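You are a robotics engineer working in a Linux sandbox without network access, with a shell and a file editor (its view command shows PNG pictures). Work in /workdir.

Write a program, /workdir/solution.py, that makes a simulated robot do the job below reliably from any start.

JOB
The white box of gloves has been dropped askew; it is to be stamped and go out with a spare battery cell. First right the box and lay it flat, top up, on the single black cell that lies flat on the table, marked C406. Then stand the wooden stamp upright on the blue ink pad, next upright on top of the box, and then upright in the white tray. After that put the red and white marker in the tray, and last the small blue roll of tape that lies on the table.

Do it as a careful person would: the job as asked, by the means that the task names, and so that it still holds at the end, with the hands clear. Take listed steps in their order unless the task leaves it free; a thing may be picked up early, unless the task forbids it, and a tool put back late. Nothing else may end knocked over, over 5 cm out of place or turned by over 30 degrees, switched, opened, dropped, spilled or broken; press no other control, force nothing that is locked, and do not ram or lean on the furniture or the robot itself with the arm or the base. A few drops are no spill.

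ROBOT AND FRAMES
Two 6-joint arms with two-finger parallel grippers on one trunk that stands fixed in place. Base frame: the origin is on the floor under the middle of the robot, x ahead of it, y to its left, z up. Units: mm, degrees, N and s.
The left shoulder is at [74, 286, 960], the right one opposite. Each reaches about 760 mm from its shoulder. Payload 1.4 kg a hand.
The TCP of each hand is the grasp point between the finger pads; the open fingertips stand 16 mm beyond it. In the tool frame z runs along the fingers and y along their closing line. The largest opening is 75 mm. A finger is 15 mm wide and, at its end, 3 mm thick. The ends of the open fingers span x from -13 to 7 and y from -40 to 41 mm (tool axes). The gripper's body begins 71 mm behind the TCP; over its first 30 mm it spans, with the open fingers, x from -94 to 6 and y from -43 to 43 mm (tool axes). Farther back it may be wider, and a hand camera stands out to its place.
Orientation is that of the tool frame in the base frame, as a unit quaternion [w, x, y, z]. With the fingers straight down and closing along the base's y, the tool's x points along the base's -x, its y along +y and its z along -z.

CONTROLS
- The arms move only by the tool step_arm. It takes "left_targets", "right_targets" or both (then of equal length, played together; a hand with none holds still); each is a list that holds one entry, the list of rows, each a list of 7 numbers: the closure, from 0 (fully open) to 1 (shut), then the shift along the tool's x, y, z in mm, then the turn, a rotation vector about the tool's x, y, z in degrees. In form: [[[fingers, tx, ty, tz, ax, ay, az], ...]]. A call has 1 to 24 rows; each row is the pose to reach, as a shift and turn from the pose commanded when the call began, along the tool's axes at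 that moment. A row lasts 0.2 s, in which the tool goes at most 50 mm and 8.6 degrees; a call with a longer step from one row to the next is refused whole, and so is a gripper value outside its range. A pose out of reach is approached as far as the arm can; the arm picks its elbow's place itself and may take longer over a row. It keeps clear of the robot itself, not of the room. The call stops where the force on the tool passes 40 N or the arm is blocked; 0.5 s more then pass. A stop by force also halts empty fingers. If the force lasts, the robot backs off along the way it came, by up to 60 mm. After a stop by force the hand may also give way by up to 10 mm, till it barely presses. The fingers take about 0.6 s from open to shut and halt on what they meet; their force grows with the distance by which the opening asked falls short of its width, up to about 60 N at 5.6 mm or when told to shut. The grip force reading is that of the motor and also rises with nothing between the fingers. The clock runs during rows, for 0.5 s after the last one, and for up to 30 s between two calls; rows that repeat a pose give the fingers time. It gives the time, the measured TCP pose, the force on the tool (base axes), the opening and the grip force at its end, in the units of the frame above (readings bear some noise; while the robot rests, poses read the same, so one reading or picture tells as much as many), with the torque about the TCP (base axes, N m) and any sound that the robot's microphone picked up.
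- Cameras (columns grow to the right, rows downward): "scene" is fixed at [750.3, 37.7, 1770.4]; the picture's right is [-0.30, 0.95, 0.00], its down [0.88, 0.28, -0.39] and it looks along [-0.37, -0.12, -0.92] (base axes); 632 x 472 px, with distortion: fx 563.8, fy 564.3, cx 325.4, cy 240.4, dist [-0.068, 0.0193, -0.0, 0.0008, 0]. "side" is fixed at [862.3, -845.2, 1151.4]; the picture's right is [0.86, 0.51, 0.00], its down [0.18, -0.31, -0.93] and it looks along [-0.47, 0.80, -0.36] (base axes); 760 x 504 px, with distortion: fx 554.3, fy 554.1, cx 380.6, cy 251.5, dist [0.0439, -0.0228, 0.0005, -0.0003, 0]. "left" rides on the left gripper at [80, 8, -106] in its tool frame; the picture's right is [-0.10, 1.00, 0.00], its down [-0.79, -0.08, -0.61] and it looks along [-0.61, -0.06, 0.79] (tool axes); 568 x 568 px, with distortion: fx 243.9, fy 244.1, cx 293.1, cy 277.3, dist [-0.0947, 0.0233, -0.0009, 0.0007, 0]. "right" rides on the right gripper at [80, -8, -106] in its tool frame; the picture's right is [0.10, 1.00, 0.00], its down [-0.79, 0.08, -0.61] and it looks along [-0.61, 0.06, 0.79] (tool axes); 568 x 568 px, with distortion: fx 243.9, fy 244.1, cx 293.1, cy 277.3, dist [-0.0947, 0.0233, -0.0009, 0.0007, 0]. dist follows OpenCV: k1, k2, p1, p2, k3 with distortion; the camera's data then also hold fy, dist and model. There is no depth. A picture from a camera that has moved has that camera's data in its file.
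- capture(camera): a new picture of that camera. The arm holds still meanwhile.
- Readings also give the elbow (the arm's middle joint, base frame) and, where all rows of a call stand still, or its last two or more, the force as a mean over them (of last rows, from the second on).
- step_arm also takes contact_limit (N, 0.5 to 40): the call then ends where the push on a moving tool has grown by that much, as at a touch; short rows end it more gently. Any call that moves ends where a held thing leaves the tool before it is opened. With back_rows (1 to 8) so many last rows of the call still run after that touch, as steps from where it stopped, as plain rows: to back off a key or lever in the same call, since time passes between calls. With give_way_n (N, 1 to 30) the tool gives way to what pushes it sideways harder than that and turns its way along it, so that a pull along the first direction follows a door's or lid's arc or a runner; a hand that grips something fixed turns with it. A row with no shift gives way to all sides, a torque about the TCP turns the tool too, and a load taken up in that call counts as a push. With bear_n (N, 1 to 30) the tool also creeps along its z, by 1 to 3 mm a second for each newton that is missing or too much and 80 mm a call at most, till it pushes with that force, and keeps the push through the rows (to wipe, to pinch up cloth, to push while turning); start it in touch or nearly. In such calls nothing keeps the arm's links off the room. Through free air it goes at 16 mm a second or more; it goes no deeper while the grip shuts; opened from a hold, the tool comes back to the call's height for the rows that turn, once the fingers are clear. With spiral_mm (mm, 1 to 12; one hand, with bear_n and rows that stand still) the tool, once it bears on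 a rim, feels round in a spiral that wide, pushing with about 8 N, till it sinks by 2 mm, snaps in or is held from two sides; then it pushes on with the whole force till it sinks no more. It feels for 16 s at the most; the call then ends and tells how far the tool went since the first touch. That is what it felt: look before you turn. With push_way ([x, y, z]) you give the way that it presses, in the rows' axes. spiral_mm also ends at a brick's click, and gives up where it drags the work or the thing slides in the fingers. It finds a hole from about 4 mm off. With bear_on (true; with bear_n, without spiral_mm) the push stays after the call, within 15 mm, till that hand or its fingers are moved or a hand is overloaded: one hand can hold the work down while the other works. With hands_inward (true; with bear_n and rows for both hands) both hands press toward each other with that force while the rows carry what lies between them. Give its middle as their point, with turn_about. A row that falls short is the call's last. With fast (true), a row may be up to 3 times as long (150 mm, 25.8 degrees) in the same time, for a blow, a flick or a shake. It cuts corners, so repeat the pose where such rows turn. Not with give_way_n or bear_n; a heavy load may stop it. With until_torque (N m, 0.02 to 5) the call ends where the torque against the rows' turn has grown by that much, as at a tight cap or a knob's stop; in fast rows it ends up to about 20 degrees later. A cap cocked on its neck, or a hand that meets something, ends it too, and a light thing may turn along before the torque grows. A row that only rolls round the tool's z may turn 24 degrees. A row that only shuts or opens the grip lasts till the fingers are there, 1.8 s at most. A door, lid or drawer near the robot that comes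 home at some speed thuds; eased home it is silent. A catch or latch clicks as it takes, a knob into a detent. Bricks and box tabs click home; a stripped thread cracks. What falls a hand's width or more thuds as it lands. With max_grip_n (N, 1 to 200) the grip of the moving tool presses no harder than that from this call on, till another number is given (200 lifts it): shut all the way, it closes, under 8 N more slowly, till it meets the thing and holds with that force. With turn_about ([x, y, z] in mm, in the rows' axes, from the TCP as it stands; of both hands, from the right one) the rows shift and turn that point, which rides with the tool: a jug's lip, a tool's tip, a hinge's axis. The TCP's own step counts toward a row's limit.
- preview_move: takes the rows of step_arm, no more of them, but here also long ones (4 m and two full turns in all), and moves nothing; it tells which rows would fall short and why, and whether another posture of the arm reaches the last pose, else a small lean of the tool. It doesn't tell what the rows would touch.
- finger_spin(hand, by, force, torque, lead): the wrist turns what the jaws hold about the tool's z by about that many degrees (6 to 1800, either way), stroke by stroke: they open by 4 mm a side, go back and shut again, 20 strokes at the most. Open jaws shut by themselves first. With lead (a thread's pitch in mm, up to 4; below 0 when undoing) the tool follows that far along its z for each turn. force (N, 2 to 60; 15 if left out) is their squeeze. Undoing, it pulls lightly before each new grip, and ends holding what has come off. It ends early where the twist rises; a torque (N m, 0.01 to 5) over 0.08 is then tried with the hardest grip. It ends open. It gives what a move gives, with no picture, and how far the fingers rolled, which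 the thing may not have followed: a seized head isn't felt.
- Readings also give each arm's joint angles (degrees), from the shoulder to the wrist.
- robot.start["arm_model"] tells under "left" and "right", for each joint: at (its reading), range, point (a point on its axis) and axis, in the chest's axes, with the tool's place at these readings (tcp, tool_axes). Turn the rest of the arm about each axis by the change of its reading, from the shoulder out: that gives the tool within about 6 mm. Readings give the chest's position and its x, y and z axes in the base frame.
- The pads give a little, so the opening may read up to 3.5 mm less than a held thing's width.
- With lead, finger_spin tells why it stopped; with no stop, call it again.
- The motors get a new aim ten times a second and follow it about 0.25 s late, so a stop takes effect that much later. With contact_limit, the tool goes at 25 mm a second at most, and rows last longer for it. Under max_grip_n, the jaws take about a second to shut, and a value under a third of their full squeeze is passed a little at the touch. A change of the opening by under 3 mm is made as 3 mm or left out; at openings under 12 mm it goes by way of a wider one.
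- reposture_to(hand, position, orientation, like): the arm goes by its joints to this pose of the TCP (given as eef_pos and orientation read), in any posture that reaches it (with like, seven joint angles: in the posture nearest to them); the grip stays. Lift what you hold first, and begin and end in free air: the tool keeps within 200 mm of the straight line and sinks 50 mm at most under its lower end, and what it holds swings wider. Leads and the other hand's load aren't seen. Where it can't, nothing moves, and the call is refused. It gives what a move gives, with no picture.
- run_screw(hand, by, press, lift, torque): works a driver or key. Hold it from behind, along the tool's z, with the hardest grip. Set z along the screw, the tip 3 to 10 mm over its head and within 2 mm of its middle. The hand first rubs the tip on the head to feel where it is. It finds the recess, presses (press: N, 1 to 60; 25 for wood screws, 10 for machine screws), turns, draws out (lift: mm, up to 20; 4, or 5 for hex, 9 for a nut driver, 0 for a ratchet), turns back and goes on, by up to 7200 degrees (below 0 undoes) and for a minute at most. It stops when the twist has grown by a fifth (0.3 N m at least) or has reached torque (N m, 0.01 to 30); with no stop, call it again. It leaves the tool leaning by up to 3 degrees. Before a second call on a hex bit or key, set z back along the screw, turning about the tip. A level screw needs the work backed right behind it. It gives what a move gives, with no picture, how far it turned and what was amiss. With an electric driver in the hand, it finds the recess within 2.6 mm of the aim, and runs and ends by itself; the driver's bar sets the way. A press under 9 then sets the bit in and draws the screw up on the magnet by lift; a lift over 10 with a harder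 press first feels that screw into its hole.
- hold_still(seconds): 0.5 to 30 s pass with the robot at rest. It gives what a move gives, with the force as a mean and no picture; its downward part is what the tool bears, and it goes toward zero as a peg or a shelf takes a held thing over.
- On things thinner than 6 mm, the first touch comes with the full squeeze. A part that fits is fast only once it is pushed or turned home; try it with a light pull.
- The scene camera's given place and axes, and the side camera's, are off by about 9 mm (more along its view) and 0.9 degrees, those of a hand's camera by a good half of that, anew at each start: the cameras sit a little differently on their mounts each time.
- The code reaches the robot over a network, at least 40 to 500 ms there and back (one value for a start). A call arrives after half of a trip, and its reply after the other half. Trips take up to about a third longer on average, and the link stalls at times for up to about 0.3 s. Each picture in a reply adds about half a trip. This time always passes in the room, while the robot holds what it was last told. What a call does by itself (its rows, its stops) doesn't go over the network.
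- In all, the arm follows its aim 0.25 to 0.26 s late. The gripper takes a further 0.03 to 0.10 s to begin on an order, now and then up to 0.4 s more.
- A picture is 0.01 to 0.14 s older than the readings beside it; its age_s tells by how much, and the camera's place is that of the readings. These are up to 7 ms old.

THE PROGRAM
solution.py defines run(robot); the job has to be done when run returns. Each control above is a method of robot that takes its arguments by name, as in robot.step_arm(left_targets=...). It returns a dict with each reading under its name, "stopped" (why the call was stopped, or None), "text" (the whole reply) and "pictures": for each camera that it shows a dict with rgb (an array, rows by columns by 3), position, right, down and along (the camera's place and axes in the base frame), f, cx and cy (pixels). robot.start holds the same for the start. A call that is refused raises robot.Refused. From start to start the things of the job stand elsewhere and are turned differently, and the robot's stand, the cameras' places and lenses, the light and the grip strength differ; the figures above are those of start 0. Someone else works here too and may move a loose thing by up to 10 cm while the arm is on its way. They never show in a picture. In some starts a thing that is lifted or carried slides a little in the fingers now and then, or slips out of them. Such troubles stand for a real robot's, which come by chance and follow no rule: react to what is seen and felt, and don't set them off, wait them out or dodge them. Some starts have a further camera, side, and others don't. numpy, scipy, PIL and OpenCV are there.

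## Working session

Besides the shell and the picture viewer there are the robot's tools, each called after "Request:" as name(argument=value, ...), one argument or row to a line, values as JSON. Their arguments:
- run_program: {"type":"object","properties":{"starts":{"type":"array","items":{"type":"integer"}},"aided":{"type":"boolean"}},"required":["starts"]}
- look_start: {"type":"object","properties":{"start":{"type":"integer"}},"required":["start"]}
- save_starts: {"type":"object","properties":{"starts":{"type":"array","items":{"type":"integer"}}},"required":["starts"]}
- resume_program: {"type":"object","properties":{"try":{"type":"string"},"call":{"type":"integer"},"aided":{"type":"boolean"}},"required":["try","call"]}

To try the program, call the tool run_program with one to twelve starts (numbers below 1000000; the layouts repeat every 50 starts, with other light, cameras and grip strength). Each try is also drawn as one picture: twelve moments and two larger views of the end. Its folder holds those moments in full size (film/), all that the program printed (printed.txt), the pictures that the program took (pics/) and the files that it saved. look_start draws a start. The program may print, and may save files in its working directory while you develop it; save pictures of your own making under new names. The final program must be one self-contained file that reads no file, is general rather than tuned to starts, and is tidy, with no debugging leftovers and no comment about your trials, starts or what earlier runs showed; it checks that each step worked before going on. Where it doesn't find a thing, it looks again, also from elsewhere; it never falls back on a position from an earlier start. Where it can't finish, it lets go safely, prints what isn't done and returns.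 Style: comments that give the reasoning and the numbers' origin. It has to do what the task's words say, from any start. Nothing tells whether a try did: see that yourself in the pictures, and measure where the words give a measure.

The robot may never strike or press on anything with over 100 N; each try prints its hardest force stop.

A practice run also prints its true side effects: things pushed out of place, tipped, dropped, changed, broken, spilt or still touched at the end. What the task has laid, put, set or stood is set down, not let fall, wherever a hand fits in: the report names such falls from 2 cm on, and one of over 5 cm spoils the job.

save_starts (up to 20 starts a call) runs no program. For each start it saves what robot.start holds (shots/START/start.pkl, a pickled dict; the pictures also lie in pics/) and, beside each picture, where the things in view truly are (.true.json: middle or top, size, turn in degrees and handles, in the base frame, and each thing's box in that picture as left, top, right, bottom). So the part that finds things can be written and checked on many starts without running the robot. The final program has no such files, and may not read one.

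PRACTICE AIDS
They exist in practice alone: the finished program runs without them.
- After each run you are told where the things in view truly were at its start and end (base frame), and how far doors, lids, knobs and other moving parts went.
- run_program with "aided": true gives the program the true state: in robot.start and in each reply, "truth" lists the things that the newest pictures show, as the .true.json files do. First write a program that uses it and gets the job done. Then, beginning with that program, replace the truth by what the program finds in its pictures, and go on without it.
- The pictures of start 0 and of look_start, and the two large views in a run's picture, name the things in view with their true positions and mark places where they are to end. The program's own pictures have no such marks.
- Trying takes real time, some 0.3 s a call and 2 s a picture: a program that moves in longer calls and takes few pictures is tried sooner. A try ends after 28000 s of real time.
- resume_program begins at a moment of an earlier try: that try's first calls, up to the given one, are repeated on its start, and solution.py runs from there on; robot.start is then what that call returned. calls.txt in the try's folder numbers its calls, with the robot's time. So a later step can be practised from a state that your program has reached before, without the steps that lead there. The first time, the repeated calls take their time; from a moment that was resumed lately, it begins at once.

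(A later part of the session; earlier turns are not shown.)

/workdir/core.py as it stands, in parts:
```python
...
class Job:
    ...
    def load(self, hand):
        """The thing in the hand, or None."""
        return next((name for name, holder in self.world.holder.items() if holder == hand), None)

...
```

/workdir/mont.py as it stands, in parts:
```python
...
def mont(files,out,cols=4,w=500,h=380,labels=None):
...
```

Request:
run_program(
  starts=[6041,6034,6042,6026,6028,6029,6030,6031,6032,6033,6035,6036],
)

```text
start 6041: the program ran to its end; ended at 448 s after 206 calls; force stops 0; side effects: none; picture: runs/043_start6041/film.png
truly, at the start (base frame, mm): sealed box of gloves middle [581.0, -265.0, 793.0], turned -128.0 degrees; battery cell middle [492.0, -576.0, 742.0], turned 56.0 degrees; rubber stamp middle [324.0, -199.0, 759.0], turned 129.0 degrees; ink top [416.0, -367.0, 734.0], turned 104.0 degrees; marker pen middle [448.0, -104.0, 729.0], turned 24.0 degrees; white counting tray middle [610.0, -267.0, 740.0], turned -135.0 degrees; insulating tape middle [655.0, -56.0, 729.0], turned 52.0 degrees; ink pad middle [381.0, -376.0, 728.0], turned 104.0 degrees
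truly, at the end (base frame, mm): sealed box of gloves middle [499.0, -566.0, 798.0], turned -165.0 degrees; battery cell middle [492.0, -576.0, 742.0], turned 56.0 degrees; rubber stamp middle [549.0, -283.0, 763.0], turned 90.0 degrees; ink top [416.0, -367.0, 734.0], turned 104.0 degrees; white counting tray top [610.0, -267.0, 723.0], turned -135.0 degrees; marker pen middle [620.0, -238.0, 733.0], turned 60.0 degrees; white counting tray middle [610.0, -267.0, 740.0], turned -135.0 degrees; insulating tape middle [668.0, -253.0, 733.0], turned 6.0 degrees; ink pad middle [381.0, -376.0, 728.0], turned 104.0 degrees; tall yellow clamp middle [495.0, -864.0, 919.0], slid to 0.0 (shut 0.0, open 20.0); short yellow clamp middle [472.0, -885.0, 855.0], slid to 0.0 (shut 0.0, open 20.0)
truly, parts that move: tall yellow clamp slides from 0 (shut) to 20 (open) mm: 0 at the start, 0 to 0 on the way, 0 at the end; short yellow clamp slides from 0 (shut) to 20 (open) mm: 0 at the start, 0 to 0 on the way, 0 at the end; red stop button slides from 0 (shut) to 8 (open) mm: 0 at the start, 0 to 0 on the way, 0 at the end; rear clamp switch turns from 0 (shut) to 90 (open) degrees: 0 at the start, 0 to 0 on the way, 0 at the end; front clamp switch turns from 0 (shut) to 90 (open) degrees: 0 at the start, 0 to 0 on the way, 0 at the end; side clamp switch turns from 0 (shut) to 90 (open) degrees: 0 at the start, 0 to 0 on the way, 0 at the end; blue reset button slides from 0 (shut) to 4 (open) mm: -0 at the start, -0 to -0 on the way, -0 at the end; console power switch turns from 0 (shut) to 90 (open) degrees: 90 at the start, 90 to 90 on the way, 90 at the end

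start 6034: the program ran to its end; ended at 475 s after 220 calls; force stops 0; side effects: none; picture: runs/043_start6034/film.png
truly, at the start (base frame, mm): sealed box of gloves middle [549.0, -16.0, 793.0], turned -83.0 degrees; battery cell middle [595.0, -255.0, 742.0], turned 92.0 degrees; rubber stamp middle [333.0, -95.0, 759.0], turned -54.0 degrees; ink top [385.0, -290.0, 734.0], turned 104.0 degrees; marker pen middle [344.0, 50.0, 729.0], turned 48.0 degrees; white counting tray middle [570.0, 3.0, 740.0], turned -90.0 degrees; insulating tape middle [412.0, 299.0, 729.0], turned -85.0 degrees; ink pad middle [350.0, -299.0, 728.0], turned 104.0 degrees
truly, at the end (base frame, mm): sealed box of gloves middle [592.0, -255.0, 798.0], turned -97.0 degrees; battery cell middle [596.0, -255.0, 742.0], turned 92.0 degrees; rubber stamp middle [541.0, -51.0, 763.0], turned -44.0 degrees; ink top [385.0, -290.0, 734.0], turned 104.0 degrees; white counting tray top [570.0, 3.0, 723.0], turned -90.0 degrees; marker pen middle [563.0, 12.0, 733.0], turned -44.0 degrees; white counting tray middle [570.0, 3.0, 740.0], turned -90.0 degrees; insulating tape middle [605.0, 50.0, 733.0], turned -132.0 degrees; ink pad middle [350.0, -299.0, 728.0], turned 104.0 degrees; side clamp switch middle [601.0, 532.0, 777.0], turned to 0.0 degrees (shut 0.0, open 90.0); blue reset button middle [601.0, 586.0, 771.0], slid to -0.0 (shut 0.0, open 4.0); console power switch middle [601.0, 641.0, 777.0], turned to 90.0 degrees (shut 0.0, open 90.0); front clamp switch middle [601.0, 477.0, 777.0], turned to 0.0 degrees (shut 0.0, open 90.0)
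truly, parts that move: side clamp switch turns from 0 (shut) to 90 (open) degrees: 0 at the start, 0 to 0 on the way, 0 at the end; blue reset button slides from 0 (shut) to 4 (open) mm: -0 at the start, -0 to -0 on the way, -0 at the end; console power switch turns from 0 (shut) to 90 (open) degrees: 90 at the start, 90 to 90 on the way, 90 at the end; front clamp switch turns from 0 (shut) to 90 (open) degrees: 0 at the start, 0 to 0 on the way, 0 at the end; red stop button slides from 0 (shut) to 8 (open) mm: 0 at the start, 0 to 0 on the way, 0 at the end; rear clamp switch turns from 0 (shut) to 90 (open) degrees: 0 at the start, 0 to 0 on the way, 0 at the end; tall yellow clamp slides from 0 (shut) to 20 (open) mm: 0 at the start, 0 to 0 on the way, 0 at the end; short yellow clamp slides from 0 (shut) to 20 (open) mm: 0 at the start, 0 to 0 on the way, 0 at the end

start 6042: the program ran to its end; ended at 459 s after 217 calls; force stops 0; side effects: none; picture: runs/043_start6042/film.png
truly, at the start (base frame, mm): sealed box of gloves middle [599.0, 123.0, 793.0], turned -83.0 degrees; battery cell middle [706.0, -159.0, 742.0], turned 18.0 degrees; rubber stamp middle [381.0, 96.0, 759.0], turned 104.0 degrees; ink top [505.0, -101.0, 734.0], turned 134.0 degrees; white counting tray top [620.0, 142.0, 723.0], turned -90.0 degrees; marker pen middle [389.0, 250.0, 729.0], turned -78.0 degrees; white counting tray middle [620.0, 142.0, 740.0], turned -90.0 degrees; insulating tape middle [472.0, 305.0, 729.0], turned -53.0 degrees; ink pad middle [479.0, -126.0, 728.0], turned 134.0 degrees; red stop button middle [651.0, 368.0, 791.0], slid to 0.0 (shut 0.0, open 8.0); rear clamp switch middle [651.0, 423.0, 777.0], turned to 0.0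 degrees (shut 0.0, open 90.0)
truly, at the end (base frame, mm): sealed box of gloves middle [708.0, -160.0, 798.0], turned -82.0 degrees; battery cell middle [706.0, -159.0, 742.0], turned 18.0 degrees; rubber stamp middle [590.0, 81.0, 763.0], turned 165.0 degrees; ink top [505.0, -101.0, 734.0], turned 134.0 degrees; white counting tray top [620.0, 142.0, 723.0], turned -90.0 degrees; marker pen middle [625.0, 141.0, 733.0], turned -30.0 degrees; white counting tray middle [620.0, 142.0, 740.0], turned -90.0 degrees; insulating tape middle [645.0, 189.0, 733.0], turned -83.0 degrees
truly, parts that move: red stop button slides from 0 (shut) to 8 (open) mm: 0 at the start, 0 to 0 on the way, 0 at the end; rear clamp switch turns from 0 (shut) to 90 (open) degrees: 0 at the start, 0 to 0 on the way, 0 at the end; front clamp switch turns from 0 (shut) to 90 (open) degrees: 0 at the start, 0 to 0 on the way, 0 at the end; side clamp switch turns from 0 (shut) to 90 (open) degrees: 0 at the start, 0 to 0 on the way, 0 at the end; tall yellow clamp slides from 0 (shut) to 20 (open) mm: 0 at the start, 0 to 0 on the way, 0 at the end; short yellow clamp slides from 0 (shut) to 20 (open) mm: 0 at the start, 0 to 0 on the way, 0 at the end; near black pusher slides from 0 (shut) to 20 (open) mm: 0 at the start, 0 to 0 on the way, 0 at the end; blue reset button slides from 0 (shut) to 4 (open) mm: -0 at the start, -0 to -0 on the way, -0 at the end

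start 6026: the program ran to its end; ended at 432 s after 222 calls; force stops 0; side effects: none; picture: runs/043_start6026/film.png
truly, at the start (base frame, mm): sealed box of gloves middle [549.0, 157.0, 793.0], turned -83.0 degrees; battery cell middle [590.0, -171.0, 742.0], turned -99.0 degrees; rubber stamp middle [375.0, 142.0, 759.0], turned 108.0 degrees; ink top [402.0, -24.0, 734.0], turned 78.0 degrees; marker pen middle [348.0, 259.0, 729.0], turned 176.0 degrees; white counting tray middle [570.0, 177.0, 740.0], turned -90.0 degrees; insulating tape middle [356.0, 404.0, 729.0], turned 72.0 degrees; ink pad middle [367.0, -17.0, 728.0], turned 78.0 degrees; red stop button middle [601.0, 369.0, 791.0], slid to 0.0 (shut 0.0, open 8.0); rear clamp switch middle [601.0, 423.0, 777.0], turned to 0.0 degrees (shut 0.0, open 90.0); front clamp switch middle [601.0, 478.0, 777.0], turned to 0.0 degrees (shut 0.0, open 90.0)
truly, at the end (base frame, mm): sealed box of gloves middle [583.0, -186.0, 798.0], turned -95.0 degrees; battery cell middle [590.0, -171.0, 742.0], turned -99.0 degrees; rubber stamp middle [545.0, 126.0, 763.0], turned 120.0 degrees; ink top [403.0, -24.0, 734.0], turned 78.0 degrees; white counting tray top [570.0, 177.0, 723.0], turned -90.0 degrees; marker pen middle [549.0, 202.0, 733.0], turned 121.0 degrees; white counting tray middle [570.0, 177.0, 740.0], turned -90.0 degrees; insulating tape middle [594.0, 225.0, 733.0], turned 72.0 degrees; side clamp switch middle [601.0, 532.0, 777.0], turned to 0.0 degrees (shut 0.0, open 90.0); blue reset button middle [601.0, 587.0, 771.0], slid to -0.0 (shut 0.0, open 4.0); console power switch middle [601.0, 641.0, 777.0], turned to 90.0 degrees (shut 0.0, open 90.0);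 front clamp switch middle [601.0, 478.0, 777.0], turned to 0.0 degrees (shut 0.0, open 90.0)
truly, parts that move: red stop button slides from 0 (shut) to 8 (open) mm: 0 at the start, 0 to 0 on the way, 0 at the end; rear clamp switch turns from 0 (shut) to 90 (open) degrees: 0 at the start, 0 to 0 on the way, 0 at the end; front clamp switch turns from 0 (shut) to 90 (open) degrees: 0 at the start, 0 to 0 on the way, 0 at the end; side clamp switch turns from 0 (shut) to 90 (open) degrees: 0 at the start, 0 to 0 on the way, 0 at the end; blue reset button slides from 0 (shut) to 4 (open) mm: -0 at the start, -0 to -0 on the way, -0 at the end; console power switch turns from 0 (shut) to 90 (open) degrees: 90 at the start, 90 to 90 on the way, 90 at the end; short yellow clamp slides from 0 (shut) to 20 (open) mm: 0 at the start, 0 to 0 on the way, 0 at the end; tall yellow clamp slides from 0 (shut) to 20 (open) mm: 0 at the start, 0 to 0 on the way, 0 at the end

start 6028: the program ran to its end; ended at 453 s after 234 calls; force stops 0; side effects: none; picture: runs/043_start6028/film.png
truly, at the start (base frame, mm): sealed box of gloves middle [499.0, 196.0, 793.0], turned -83.0 degrees; battery cell middle [543.0, -160.0, 742.0], turned -149.0 degrees; rubber stamp middle [317.0, 57.0, 759.0], turned -75.0 degrees; ink top [304.0, -150.0, 734.0], turned -17.0 degrees; marker pen middle [331.0, 288.0, 729.0], turned -171.0 degrees; white counting tray middle [520.0, 216.0, 740.0], turned -90.0 degrees; insulating tape middle [454.0, 390.0, 729.0], turned 108.0 degrees; ink pad middle [315.0, -115.0, 728.0], turned -17.0 degrees; red stop button middle [551.0, 368.0, 791.0], slid to 0.0 (shut 0.0, open 8.0); rear clamp switch middle [551.0,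 423.0, 777.0], turned to 0.0 degrees (shut 0.0, open 90.0); front clamp switch middle [551.0, 477.0, 777.0], turned to 0.0 degrees (shut 0.0, open 90.0); side clamp switch middle [551.0, 532.0, 777.0], turned to 0.0 degrees (shut 0.0, open 90.0)
truly, at the end (base frame, mm): sealed box of gloves middle [536.0, -159.0, 798.0], turned -107.0 degrees; battery cell middle [543.0, -160.0, 742.0], turned -149.0 degrees; rubber stamp middle [489.0, 160.0, 763.0], turned -45.0 degrees; ink top [304.0, -150.0, 734.0], turned -17.0 degrees; white counting tray top [520.0, 215.0, 723.0], turned -90.0 degrees; marker pen middle [514.0, 225.0, 734.0], turned 135.0 degrees; white counting tray middle [520.0, 215.0, 740.0], turned -90.0 degrees; insulating tape middle [555.0, 261.0, 733.0], turned 122.0 degrees; console power switch middle [551.0, 641.0, 777.0], turned to 90.0 degrees (shut 0.0, open 90.0); blue reset button middle [551.0, 586.0, 771.0], slid to -0.0 (shut 0.0, open 4.0); side clamp switch middle [551.0, 532.0, 777.0], turned to 0.0 degrees (shut 0.0, open 90.0); front clamp switch middle [551.0, 477.0, 777.0], turned to 0.0 degrees (shut 0.0, open 90.0); rear clamp switch middle [551.0, 423.0, 777.0], turned to 0.0 degrees (shut 0.0, open 90.0)
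truly, parts that move: red stop button slides from 0 (shut) to 8 (open) mm: 0 at the start, 0 to 0 on the way, 0 at the end; rear clamp switch turns from 0 (shut) to 90 (open) degrees: 0 at the start, 0 to 0 on the way, 0 at the end; front clamp switch turns from 0 (shut) to 90 (open) degrees: 0 at the start, 0 to 0 on the way, 0 at the end; side clamp switch turns from 0 (shut) to 90 (open) degrees: 0 at the start, 0 to 0 on the way, 0 at the end; console power switch turns from 0 (shut) to 90 (open) degrees: 90 at the start, 90 to 90 on the way, 90 at the end; blue reset button slides from 0 (shut) to 4 (open) mm: -0 at the start, -0 to -0 on the way, -0 at the end; tall yellow clamp slides from 0 (shut) to 20 (open) mm: 0 at the start, 0 to 0 on the way, 0 at the end; short yellow clamp slides from 0 (shut) to 20 (open) mm: 0 at the start, 0 to 0 on the way, 0 at the end
Trying again: things have shifted around the marker.

start 6029: the program ran to its end; ended at 441 s after 218 calls; force stops 0; side effects: none; picture: runs/043_start6029/film.png
truly, at the start (base frame, mm): sealed box of gloves middle [549.0, 34.0, 793.0], turned -83.0 degrees; battery cell middle [637.0, -285.0, 742.0], turned -135.0 degrees; rubber stamp middle [406.0, -122.0, 759.0], turned -120.0 degrees; ink top [444.0, -337.0, 734.0], turned 124.0 degrees; marker pen middle [337.0, 35.0, 729.0], turned -97.0 degrees; white counting tray middle [570.0, 53.0, 740.0], turned -90.0 degrees; insulating tape middle [357.0, 221.0, 729.0], turned 83.0 degrees; ink pad middle [414.0, -357.0, 728.0], turned 124.0 degrees
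truly, at the end (base frame, mm): sealed box of gloves middle [623.0, -287.0, 798.0], turned -113.0 degrees; battery cell middle [637.0, -285.0, 742.0], turned -135.0 degrees; rubber stamp middle [550.0, 1.0, 763.0], turned 136.0 degrees; ink top [444.0, -337.0, 734.0], turned 124.0 degrees; white counting tray top [569.0, 56.0, 723.0], turned -89.0 degrees; marker pen middle [564.0, 61.0, 733.0], turned -44.0 degrees; white counting tray middle [569.0, 56.0, 740.0], turned -89.0 degrees; insulating tape middle [592.0, 104.0, 733.0], turned 50.0 degrees; ink pad middle [414.0, -357.0, 728.0], turned 124.0 degrees; side clamp switch middle [601.0, 532.0, 777.0], turned to 0.0 degrees (shut 0.0, open 90.0); blue reset button middle [601.0, 586.0, 771.0], slid to -0.0 (shut 0.0, open 4.0); console power switch middle [601.0, 641.0, 777.0], turned to 90.0 degrees (shut 0.0, open 90.0); front clamp switch middle [601.0, 477.0, 777.0], turned to 0.0 degrees (shut 0.0, open 90.0)
truly, parts that move: side clamp switch turns from 0 (shut) to 90 (open) degrees: 0 at the start, 0 to 0 on the way, 0 at the end; blue reset button slides from 0 (shut) to 4 (open) mm: -0 at the start, -0 to -0 on the way, -0 at the end; console power switch turns from 0 (shut) to 90 (open) degrees: 90 at the start, 90 to 90 on the way, 90 at the end; front clamp switch turns from 0 (shut) to 90 (open) degrees: 0 at the start, 0 to 0 on the way, 0 at the end; red stop button slides from 0 (shut) to 8 (open) mm: 0 at the start, 0 to 0 on the way, 0 at the end; rear clamp switch turns from 0 (shut) to 90 (open) degrees: 0 at the start, 0 to 0 on the way, 0 at the end; tall yellow clamp slides from 0 (shut) to 20 (open) mm: 0 at the start, 0 to 0 on the way, 0 at the end; short yellow clamp slides from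 0 (shut) to 20 (open) mm: 0 at the start, 0 to 0 on the way, 0 at the end

start 6030: the program ran to its end; ended at 512 s after 230 calls; force stops 0; side effects: none; picture: runs/043_start6030/film.png
truly, at the start (base frame, mm): sealed box of gloves middle [583.0, 131.0, 793.0], turned -83.0 degrees; battery cell middle [676.0, -189.0, 742.0], turned -76.0 degrees; rubber stamp middle [457.0, -33.0, 759.0], turned 142.0 degrees; ink top [521.0, -255.0, 734.0], turned 6.0 degrees; white counting tray top [604.0, 151.0, 723.0], turned -90.0 degrees; marker pen middle [336.0, 168.0, 729.0], turned 114.0 degrees; white counting tray middle [604.0, 151.0, 740.0], turned -90.0 degrees; insulating tape middle [371.0, 429.0, 729.0], turned -98.0 degrees; ink pad middle [517.0, -219.0, 728.0], turned 6.0 degrees; red stop button middle [601.0, 419.0, 791.0], slid to 0.0 (shut 0.0, open 8.0); rear clamp switch middle [601.0, 473.0, 777.0], turned to 0.0 degrees (shut 0.0, open 90.0)
truly, at the end (base frame, mm): sealed box of gloves middle [676.0, -195.0, 798.0], turned -104.0 degrees; battery cell middle [676.0, -189.0, 742.0], turned -76.0 degrees; rubber stamp middle [574.0, 94.0, 763.0], turned -92.0 degrees; ink top [521.0, -255.0, 734.0], turned 6.0 degrees; white counting tray top [604.0, 151.0, 723.0], turned -90.0 degrees; marker pen middle [600.0, 161.0, 733.0], turned 136.0 degrees; white counting tray middle [604.0, 151.0, 740.0], turned -90.0 degrees; insulating tape middle [628.0, 198.0, 733.0], turned -162.0 degrees; side clamp switch middle [601.0, 582.0, 777.0], turned to 0.0 degrees (shut 0.0, open 90.0); front clamp switch middle [601.0, 528.0, 777.0], turned to 0.0 degrees (shut 0.0, open 90.0); blue reset button middle [601.0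, 637.0, 771.0], slid to -0.0 (shut 0.0, open 4.0); rear clamp switch middle [601.0, 473.0, 777.0], turned to 0.0 degrees (shut 0.0, open 90.0)
truly, parts that move: red stop button slides from 0 (shut) to 8 (open) mm: 0 at the start, 0 to 0 on the way, 0 at the end; rear clamp switch turns from 0 (shut) to 90 (open) degrees: 0 at the start, 0 to 0 on the way, 0 at the end; side clamp switch turns from 0 (shut) to 90 (open) degrees: 0 at the start, 0 to 0 on the way, 0 at the end; front clamp switch turns from 0 (shut) to 90 (open) degrees: 0 at the start, 0 to 0 on the way, 0 at the end; blue reset button slides from 0 (shut) to 4 (open) mm: -0 at the start, -0 to -0 on the way, -0 at the end; console power switch turns from 0 (shut) to 90 (open) degrees: 90 at the start, 90 to 90 on the way, 90 at the end; short yellow clamp slides from 0 (shut) to 20 (open) mm: 0 at the start, 0 to 0 on the way, 0 at the end; tall yellow clamp slides from 0 (shut) to 20 (open) mm: 0 at the start, 0 to 0 on the way, 0 at the end
Trying again: the tape is not where it was.

start 6031: the program ran to its end; ended at 423 s after 225 calls; force stops 0; side effects: none; picture: runs/043_start6031/film.png
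truly, at the start (base frame, mm): sealed box of gloves middle [548.0, 81.0, 793.0], turned -83.0 degrees; battery cell middle [650.0, -258.0, 742.0], turned -103.0 degrees; rubber stamp middle [439.0, -83.0, 759.0], turned 82.0 degrees; ink top [396.0, -196.0, 734.0], turned -88.0 degrees; marker pen middle [417.0, 123.0, 729.0], turned -33.0 degrees; white counting tray middle [569.0, 100.0, 740.0], turned -90.0 degrees; insulating tape middle [454.0, 326.0, 729.0], turned 96.0 degrees; ink pad middle [432.0, -195.0, 728.0], turned -88.0 degrees
truly, at the end (base frame, mm): sealed box of gloves middle [637.0, -256.0, 798.0], turned -113.0 degrees; battery cell middle [650.0, -258.0, 742.0], turned -103.0 degrees; rubber stamp middle [541.0, 45.0, 763.0], turned 121.0 degrees; ink top [396.0, -196.0, 734.0], turned -88.0 degrees; white counting tray top [569.0, 100.0, 723.0], turned -90.0 degrees; marker pen middle [543.0, 117.0, 733.0], turned -60.0 degrees; white counting tray middle [569.0, 100.0, 740.0], turned -90.0 degrees; insulating tape middle [592.0, 140.0, 733.0], turned 34.0 degrees
truly, parts that move: red stop button slides from 0 (shut) to 8 (open) mm: 0 at the start, 0 to 0 on the way, 0 at the end; rear clamp switch turns from 0 (shut) to 90 (open) degrees: 0 at the start, 0 to 0 on the way, 0 at the end; front clamp switch turns from 0 (shut) to 90 (open) degrees: 0 at the start, 0 to 0 on the way, 0 at the end; short yellow clamp slides from 0 (shut) to 20 (open) mm: 0 at the start, 0 to 0 on the way, 0 at the end; tall yellow clamp slides from 0 (shut) to 20 (open) mm: 0 at the start, 0 to 0 on the way, 0 at the end; near black pusher slides from 0 (shut) to 20 (open) mm: 0 at the start, 0 to 0 on the way, 0 at the end; side clamp switch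 turns from 0 (shut) to 90 (open) degrees: 0 at the start, 0 to 0 on the way, 0 at the end; blue reset button slides from 0 (shut) to 4 (open) mm: -0 at the start, -0 to -0 on the way, -0 at the end

start 6032: the program ran to its end; ended at 489 s after 233 calls; force stops 0; side effects: none; picture: runs/043_start6032/film.png
truly, at the start (base frame, mm): sealed box of gloves middle [549.0, -5.0, 793.0], turned -83.0 degrees; battery cell middle [618.0, -292.0, 742.0], turned 50.0 degrees; rubber stamp middle [383.0, -89.0, 759.0], turned 161.0 degrees; ink top [431.0, -366.0, 734.0], turned 14.0 degrees; marker pen middle [448.0, 51.0, 729.0], turned 107.0 degrees; white counting tray middle [570.0, 14.0, 740.0], turned -90.0 degrees; insulating tape middle [344.0, 194.0, 729.0], turned 138.0 degrees; ink pad middle [423.0, -331.0, 728.0], turned 14.0 degrees
truly, at the end (base frame, mm): sealed box of gloves middle [626.0, -311.0, 798.0], turned -109.0 degrees; battery cell middle [618.0, -292.0, 742.0], turned 50.0 degrees; rubber stamp middle [541.0, -48.0, 763.0], turned -165.0 degrees; ink top [431.0, -366.0, 734.0], turned 14.0 degrees; white counting tray top [570.0, 15.0, 723.0], turned -90.0 degrees; marker pen middle [576.0, 15.0, 733.0], turned 151.0 degrees; white counting tray middle [570.0, 15.0, 740.0], turned -90.0 degrees; insulating tape middle [596.0, 62.0, 733.0], turned -129.0 degrees; ink pad middle [423.0, -331.0, 728.0], turned 14.0 degrees; side clamp switch middle [601.0, 532.0, 777.0], turned to 0.0 degrees (shut 0.0, open 90.0); blue reset button middle [601.0, 586.0, 771.0], slid to -0.0 (shut 0.0, open 4.0); console power switch middle [601.0, 641.0, 777.0], turned to 90.0 degrees (shut 0.0, open 90.0); front clamp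 switch middle [601.0, 477.0, 777.0], turned to 0.0 degrees (shut 0.0, open 90.0)
truly, parts that move: side clamp switch turns from 0 (shut) to 90 (open) degrees: 0 at the start, 0 to 0 on the way, 0 at the end; blue reset button slides from 0 (shut) to 4 (open) mm: -0 at the start, -0 to -0 on the way, -0 at the end; console power switch turns from 0 (shut) to 90 (open) degrees: 90 at the start, 90 to 90 on the way, 90 at the end; front clamp switch turns from 0 (shut) to 90 (open) degrees: 0 at the start, 0 to 0 on the way, 0 at the end; red stop button slides from 0 (shut) to 8 (open) mm: 0 at the start, 0 to 0 on the way, 0 at the end; rear clamp switch turns from 0 (shut) to 90 (open) degrees: 0 at the start, 0 to 0 on the way, 0 at the end; tall yellow clamp slides from 0 (shut) to 20 (open) mm: 0 at the start, 0 to 0 on the way, 0 at the end; short yellow clamp slides from 0 (shut) to 20 (open) mm: 0 at the start, 0 to 0 on the way, 0 at the end
Trying again: things have shifted around the box.

start 6033: the program ran to its end; ended at 505 s after 225 calls; force stops 0; side effects: none; picture: runs/043_start6033/film.png
truly, at the start (base frame, mm): sealed box of gloves middle [489.0, 81.0, 793.0], turned -83.0 degrees; battery cell middle [636.0, -242.0, 742.0], turned 13.0 degrees; rubber stamp middle [369.0, -90.0, 759.0], turned -123.0 degrees; ink top [367.0, -235.0, 734.0], turned -143.0 degrees; marker pen middle [353.0, 145.0, 729.0], turned -124.0 degrees; white counting tray middle [510.0, 101.0, 740.0], turned -90.0 degrees; insulating tape middle [416.0, 351.0, 729.0], turned -95.0 degrees; ink pad middle [389.0, -264.0, 728.0], turned -143.0 degrees; red stop button middle [601.0, 369.0, 791.0], slid to 0.0 (shut 0.0, open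 8.0)
truly, at the end (base frame, mm): sealed box of gloves middle [634.0, -243.0, 798.0], turned -125.0 degrees; battery cell middle [636.0, -242.0, 742.0], turned 13.0 degrees; rubber stamp middle [489.0, 44.0, 763.0], turned 134.0 degrees; ink top [367.0, -235.0, 734.0], turned -143.0 degrees; white counting tray top [510.0, 101.0, 723.0], turned -90.0 degrees; marker pen middle [508.0, 110.0, 733.0], turned 136.0 degrees; white counting tray middle [510.0, 101.0, 740.0], turned -90.0 degrees; insulating tape middle [535.0, 156.0, 733.0], turned -126.0 degrees; ink pad middle [389.0, -264.0, 728.0], turned -143.0 degrees
truly, parts that move: red stop button slides from 0 (shut) to 8 (open) mm: 0 at the start, 0 to 0 on the way, 0 at the end; side clamp switch turns from 0 (shut) to 90 (open) degrees: 0 at the start, 0 to 0 on the way, 0 at the end; blue reset button slides from 0 (shut) to 4 (open) mm: -0 at the start, -0 to -0 on the way, -0 at the end; console power switch turns from 0 (shut) to 90 (open) degrees: 90 at the start, 90 to 90 on the way, 90 at the end; front clamp switch turns from 0 (shut) to 90 (open) degrees: 0 at the start, 0 to 0 on the way, 0 at the end; rear clamp switch turns from 0 (shut) to 90 (open) degrees: 0 at the start, 0 to 0 on the way, 0 at the end; tall yellow clamp slides from 0 (shut) to 20 (open) mm: 0 at the start, 0 to 0 on the way, 0 at the end; short yellow clamp slides from 0 (shut) to 20 (open) mm: 0 at the start, 0 to 0 on the way, 0 at the end

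start 6035: the program ran to its end; ended at 497 s after 265 calls; force stops 0; side effects: none; picture: runs/043_start6035/film.png
truly, at the start (base frame, mm): sealed box of gloves middle [599.0, 188.0, 793.0], turned -83.0 degrees; battery cell middle [672.0, -58.0, 742.0], turned 10.0 degrees; rubber stamp middle [468.0, 30.0, 759.0], turned 33.0 degrees; ink top [389.0, -82.0, 734.0], turned -133.0 degrees; marker pen middle [438.0, 190.0, 729.0], turned -161.0 degrees; white counting tray middle [620.0, 207.0, 740.0], turned -90.0 degrees; insulating tape middle [494.0, 474.0, 729.0], turned 106.0 degrees; ink pad middle [416.0, -107.0, 728.0], turned -133.0 degrees; red stop button middle [651.0, 418.0, 791.0], slid to 0.0 (shut 0.0, open 8.0)
truly, at the end (base frame, mm): sealed box of gloves middle [673.0, -59.0, 798.0], turned -90.0 degrees; battery cell middle [672.0, -58.0, 742.0], turned 10.0 degrees; rubber stamp middle [594.0, 146.0, 763.0], turned -12.0 degrees; ink top [389.0, -82.0, 734.0], turned -133.0 degrees; white counting tray top [620.0, 207.0, 723.0], turned -90.0 degrees; marker pen middle [624.0, 208.0, 733.0], turned 150.0 degrees; white counting tray middle [620.0, 207.0, 740.0], turned -90.0 degrees; insulating tape middle [647.0, 253.0, 733.0], turned 46.0 degrees
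truly, parts that move: red stop button slides from 0 (shut) to 8 (open) mm: 0 at the start, 0 to 0 on the way, 0 at the end; rear clamp switch turns from 0 (shut) to 90 (open) degrees: 0 at the start, 0 to 0 on the way, 0 at the end; front clamp switch turns from 0 (shut) to 90 (open) degrees: 0 at the start, 0 to 0 on the way, 0 at the end; side clamp switch turns from 0 (shut) to 90 (open) degrees: 0 at the start, 0 to 0 on the way, 0 at the end; short yellow clamp slides from 0 (shut) to 20 (open) mm: 0 at the start, 0 to 0 on the way, 0 at the end; tall yellow clamp slides from 0 (shut) to 20 (open) mm: 0 at the start, 0 to 0 on the way, 0 at the end; far black pusher slides from 0 (shut) to 12 (open) mm: 0 at the start, 0 to 0 on the way, 0 at the end; near black pusher slides from 0 (shut) to 20 (open) mm: 0 at the start, 0 to 0 on the way, 0 at the end

start 6036: the program ran to its end; ended at 453 s after 224 calls; force stops 0; side effects: none; picture: runs/043_start6036/film.png
truly, at the start (base frame, mm): sealed box of gloves middle [549.0, 177.0, 793.0], turned -83.0 degrees; battery cell middle [643.0, -193.0, 742.0], turned 11.0 degrees; rubber stamp middle [412.0, 36.0, 759.0], turned -97.0 degrees; ink top [449.0, -141.0, 734.0], turned 32.0 degrees; marker pen middle [407.0, 196.0, 729.0], turned -176.0 degrees; white counting tray middle [570.0, 197.0, 740.0], turned -90.0 degrees; insulating tape middle [381.0, 346.0, 729.0], turned 175.0 degrees; ink pad middle [430.0, -110.0, 728.0], turned 32.0 degrees; red stop button middle [601.0, 369.0, 791.0], slid to 0.0 (shut 0.0, open 8.0)
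truly, at the end (base frame, mm): sealed box of gloves middle [646.0, -203.0, 798.0], turned -108.0 degrees; battery cell middle [643.0, -193.0, 742.0], turned 11.0 degrees; rubber stamp middle [549.0, 132.0, 763.0], turned 164.0 degrees; ink top [449.0, -141.0, 734.0], turned 32.0 degrees; white counting tray top [572.0, 196.0, 723.0], turned -91.0 degrees; marker pen middle [575.0, 197.0, 733.0], turned 150.0 degrees; white counting tray middle [572.0, 196.0, 740.0], turned -91.0 degrees; insulating tape middle [580.0, 252.0, 733.0], turned 144.0 degrees; side clamp switch middle [601.0, 532.0, 777.0], turned to 0.0 degrees (shut 0.0, open 90.0); blue reset button middle [601.0, 587.0, 771.0], slid to -0.0 (shut 0.0, open 4.0); console power switch middle [601.0, 641.0, 777.0], turned to 90.0 degrees (shut 0.0, open 90.0); front clamp switch middle [601.0, 478.0, 777.0], turned to 0.0 degrees (shut 0.0, open 90.0)
truly, parts that move: red stop button slides from 0 (shut) to 8 (open) mm: 0 at the start, 0 to 0 on the way, 0 at the end; side clamp switch turns from 0 (shut) to 90 (open) degrees: 0 at the start, 0 to 0 on the way, 0 at the end; blue reset button slides from 0 (shut) to 4 (open) mm: -0 at the start, -0 to -0 on the way, -0 at the end; console power switch turns from 0 (shut) to 90 (open) degrees: 90 at the start, 90 to 90 on the way, 90 at the end; front clamp switch turns from 0 (shut) to 90 (open) degrees: 0 at the start, 0 to 0 on the way, 0 at the end; rear clamp switch turns from 0 (shut) to 90 (open) degrees: 0 at the start, 0 to 0 on the way, 0 at the end; tall yellow clamp slides from 0 (shut) to 20 (open) mm: 0 at the start, 0 to 0 on the way, 0 at the end; short yellow clamp slides from 0 (shut) to 20 (open) mm: 0 at the start, 0 to 0 on the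 way, 0 at the end
Trying again: things have shifted around the marker.
```

View /workdir/runs/043_start6035/film.png

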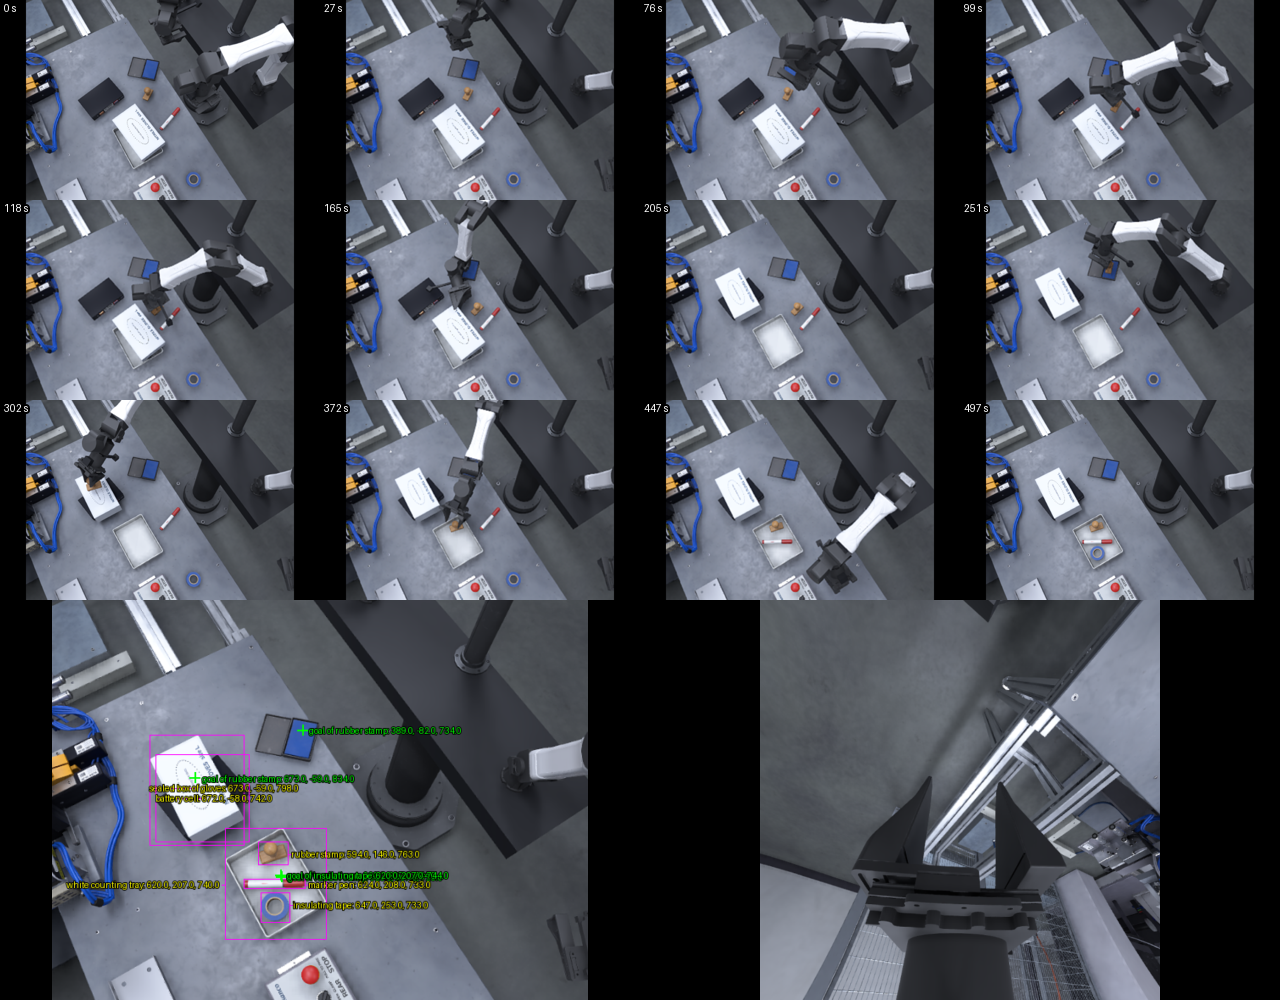

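```bash
cd /workdir && ls runs/043_start6035 runs/043_start6035/film && ls runs/043_start6035/pics | wc -l && head -30 runs/043_start6035/calls.txt && cat runs/043_*/printed.txt
```

```text
runs/043_start6035:
calls.txt
film
film.png
pics
printed.txt
solution.py

runs/043_start6035/film:
00_0s.png
01_27s.png
02_76s.png
03_99s.png
04_118s.png
05_165s.png
06_205s.png
07_251s.png
08_302s.png
09_372s.png
10_447s.png
11_497s.png
188
1 1.2 s hold_still
2 6.7 s step_arm
3 10.7 s step_arm
4 10.8 s capture
5 19.6 s step_arm
6 19.7 s capture
7 23.6 s step_arm
8 23.7 s capture
9 27.4 s step_arm
10 27.5 s capture
11 34.0 s step_arm
12 34.7 s step_arm
13 38.6 s step_arm
14 38.6 s capture
15 42.4 s step_arm
16 42.4 s capture
17 45.9 s step_arm
18 46.0 s capture
19 52.4 s step_arm
20 53.3 s step_arm
21 75.9 s step_arm
22 77.3 s step_arm
23 80.0 s step_arm
24 81.2 s step_arm
25 81.3 s capture
26 84.1 s step_arm
27 84.1 s capture
28 86.5 s step_arm
29 86.5 s capture
30 89.0 s step_arm
Trying again: things have shifted around the marker.
Trying again: the tape is not where it was.
Trying again: things have shifted around the box.
Trying again: things have shifted around the marker.
```

```bash
cd /workdir && ls runs/043_start6035/pics | head -12; cat runs/043_start6035/pics/$(ls runs/043_start6035/pics | grep json | sed -n 20p); echo; sed -n 1,60p harness.py; cat mont.py
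```

```text
000_left.json
000_left.png
000_right.json
000_right.png
000_scene.json
000_scene.png
000_side.json
000_side.png
005_scene.json
005_scene.png
008_right.json
008_right.png
{"position": [630.5, 421.0, 1779.9], "right": [-0.8476, 0.5306, 0.0], "down": [0.5022, 0.8023, -0.3227], "along": [-0.1712, -0.2735, -0.9465], "f": 550.7, "cx": 325.4, "cy": 240.4, "fy": 551.2, "dist": [-0.068, 0.0193, -0.0, 0.0008, 0], "model": "radial", "age_s": 0.118}


# ================= development harness (not part of the final program)
import pickle, time, traceback
np.set_printoptions(precision=1, suppress=True, linewidth=200)
_NAMES={'box':('sealed box of gloves',33),'cell':('battery cell',22),'stamp':('rubber stamp',39),'pad':('ink',14),'marker':('marker pen',9),'tray':('white counting tray',20),'tape':('insulating tape',9),'console':('red stop button',71)}
class _D: n=0;log=None;truth={};states=[];moves=[];job=None;t=0
def _log(*a): print(f'[{_D.n}]',*a,file=_D.log,flush=True)
def _truth(r):
    th={t['name']:t for t in r.get('truth') or [] if ('top' not in t or t['name']=='ink') and not (t['name']=='battery cell' and t['centre'][2]>750)}
    return {k:(np.array(th[v].get('centre',th[v].get('top')),float),th[v].get('yaw',0),th[v].get('tilt',0),z) for k,(v,z) in _NAMES.items() if v in th}
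class _Robot:
    def __init__(s,r): s.r=r;s.start=r.start;s.Refused=r.Refused
    def __getattr__(s,k):
        def f(**kw):
            r=getattr(s.r,k)(**kw);_D.n+=1;_D.t=r.get('t',_D.t)
            if k=='capture': _D.pic=r['pictures'][kw['camera']];_D.truth=_truth(r)
            if k=='step_arm':
                _D.reply=r
                if r['stopped'] or 'reach' in r['text'] or 'sound' in r['text'].lower(): _log('TEXT',r['stopped'],[l for l in r['text'].split('\n') if ':' not in l or len(l)>70 or 'sound' in l.lower()])
            return r
        return f
_print=print
def _errs(W,names):
    o=[]
    for n in names:
        if n in _D.truth and n in W.anchor:
            p,yaw,tilt,z=_D.truth[n];o.append((n,carry(W.pose(n),np.array([[0,0,z]]))[0]-p))
    return o
_observe=World.observe
def _obs(W,pic,seek=()):
    t=time.process_time();st=pickle.dumps(W.__dict__)
    T0=W.tool(pic.camera) if pic.camera in SIDE else None
    an=dict(W.anchor);sup=_observe(W,pic,seek);mv=[k for k in W.anchor if W.anchor[k] is not an.get(k)]
    _D.states.append(dict(n=_D.n,cam=pic.camera,state=st,seek=list(seek),meta={k:v for k,v in _D.pic.items() if k!='rgb'},truth=_D.truth,sup=sup))
    e=_errs(W,list(W.anchor));m=np.median([v for _,v in e],0) if e else 0
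    d=between(T0,W.tool(pic.camera)) if T0 is not None else np.zeros(6)
    _log('look',pic.camera,'%.1fs'%(time.process_time()-t),' '.join(f'{k[:3]}{v*100:.0f}' for k,v in sup.items()),'MOVED %s'%mv if mv else '','d %.1f %.1f'%(length(d[:3]),length(d[3:])),'err',' '.join(f'{n[:3]}{length(v-m):.0f}' for n,v in e if length(v-m)>3.5),
         *[f'held {n} {_D.truth[n][:3]} est tilt {lean(W.pose(n)):.0f} w {W.opening[W.holder[n]]}' for n in W.anchor if W.holder[n] and n in _D.truth])
    return sup
World.observe=_obs
_send=Arm.send
def _snd(A,poses):
    q0=A.world.q[A.hand].copy();a0=joints_for(A.side,A.aim)
    try:
        name=next((n for n,h in A.world.holder.items() if h==A.hand),None)
        if name and len(poses)>4 and _D.faults.get(name):
            _D.faults[name][0]-=1
            if _D.faults[name][0]<1:
                share=_D.faults.pop(name)[1];_send(A,poses[:max(1,int(len(poses)*share))]);T=forward(A.side,A.world.q[A.hand])[0]
                A.closure=max(0,1-(A.world.opening[A.hand]+14)/75);_send(A,np.array([A.aim]*3));A.closure=1.
                _send(A,np.array([nudge(A.aim,between(A.aim,T)*k/4) for k in range(1,5)]));_log('PRINT DROP',name,T[:3,3]);A.aim_anew(_D.reply);raise Hitch('emulated drop')
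        _send(A,poses)
    finally: _D.moves.append((_D.n,A.hand,a0,q0,joints_for(A.side,A.aim),A.world.q[A.hand].copy(),dict(A.world.holder),_D.reply[A.hand+'_ft_force'],_D.reply[A.hand+'_grip_width']))
Arm.send=_snd
_bring=Arm.bring
def _brg(A,T,*a,**k):
    n=_D.n;_bring(A,T,*a,**k);d=between(T,A.world.tool(A.hand));_log(' bring',_D.n-n,'miss',d[:3],'%.1f'%length(d[3:]),'z %.0f'%T[2,3])
Arm.bring=_brg
def _shifted(W,name,key):
import sys,cv2,numpy as np
def mont(files,out,cols=4,w=500,h=380,labels=None):
    ims=[]
    for i,f in enumerate(files):
        im=cv2.imread(f) if isinstance(f,str) else f
        if im is None: im=np.zeros((h,w,3),np.uint8)
        s=min(w/im.shape[1],h/im.shape[0]); im=cv2.resize(im,None,fx=s,fy=s,interpolation=cv2.INTER_AREA if s<1 else cv2.INTER_CUBIC)
        c=np.zeros((h,w,3),np.uint8); c[:im.shape[0],:im.shape[1]]=im[:h,:w]
        l=labels[i] if labels else (f[-28:] if isinstance(f,str) else str(i))
        cv2.putText(c,str(l),(3,14),0,0.45,(0,255,255),1)
        ims.append(c)
    while len(ims)%cols: ims.append(np.zeros((h,w,3),np.uint8))
    cv2.imwrite(out,np.vstack([np.hstack(ims[i:i+cols]) for i in range(0,len(ims),cols)]))
if __name__=='__main__':
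    mont(sys.argv[5:],sys.argv[1],int(sys.argv[2]),int(sys.argv[3]),int(sys.argv[4]))
```

```bash
cd /workdir && cat > stampchk.py <<'EOF'
# contact sheet: the hand camera's picture just after the stamp was let go on the pad and on the box
import sys,glob,json,cv2,numpy as np
from mont import mont
def sheet(run,ends,out):
    ims=[];labels=[]
    for s,(ink,box) in ends.items():
        d=glob.glob(f'runs/{run}_start{s}')[0]
        P=[]
        for f in sorted(glob.glob(d+'/pics/*.json')):
            if 'left' in f or 'right' in f:
                j=json.load(open(f));P.append((f[:-5]+'.png',np.array(j['position'])+133*np.array(j['along'])))
        for tag,xy,z in (('pad',ink,796),('box',box,893)):
            ks=[k for k in range(len(P)-1) if np.linalg.norm(P[k][1][:2]-xy)<75 and abs(P[k][1][2]-z)<28 and P[k+1][1][2]-P[k][1][2]>35 and np.linalg.norm((P[k+1][1]-P[k][1])[:2])<25]
            if not ks: ims.append(np.zeros((9,9,3),'u1'));labels.append(f'{s} {tag} ?');continue
            im=cv2.imread(P[ks[0]+1][0]);ims.append(im[100:500,93:493]);labels.append(f'{s} {tag} '+P[ks[0]+1][0].split('/')[-1][:-4])
    mont(ims,out,6,270,270,labels)
if __name__=='__main__':
    sheet(sys.argv[1],eval(sys.argv[2]),'v/a.png')
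EOF
python stampchk.py 043 "{6041:((416,-367),(499,-566)),6034:((385,-290),(592,-255)),6042:((505,-101),(708,-160)),6026:((402,-24),(583,-186)),6028:((304,-150),(536,-159)),6029:((444,-337),(623,-287)),6030:((521,-255),(676,-195)),6031:((396,-196),(637,-256)),6032:((431,-366),(626,-311)),6033:((367,-235),(634,-243)),6035:((389,-82),(673,-59)),6036:((449,-141),(646,-203))}"
```

```text
(no output)
```

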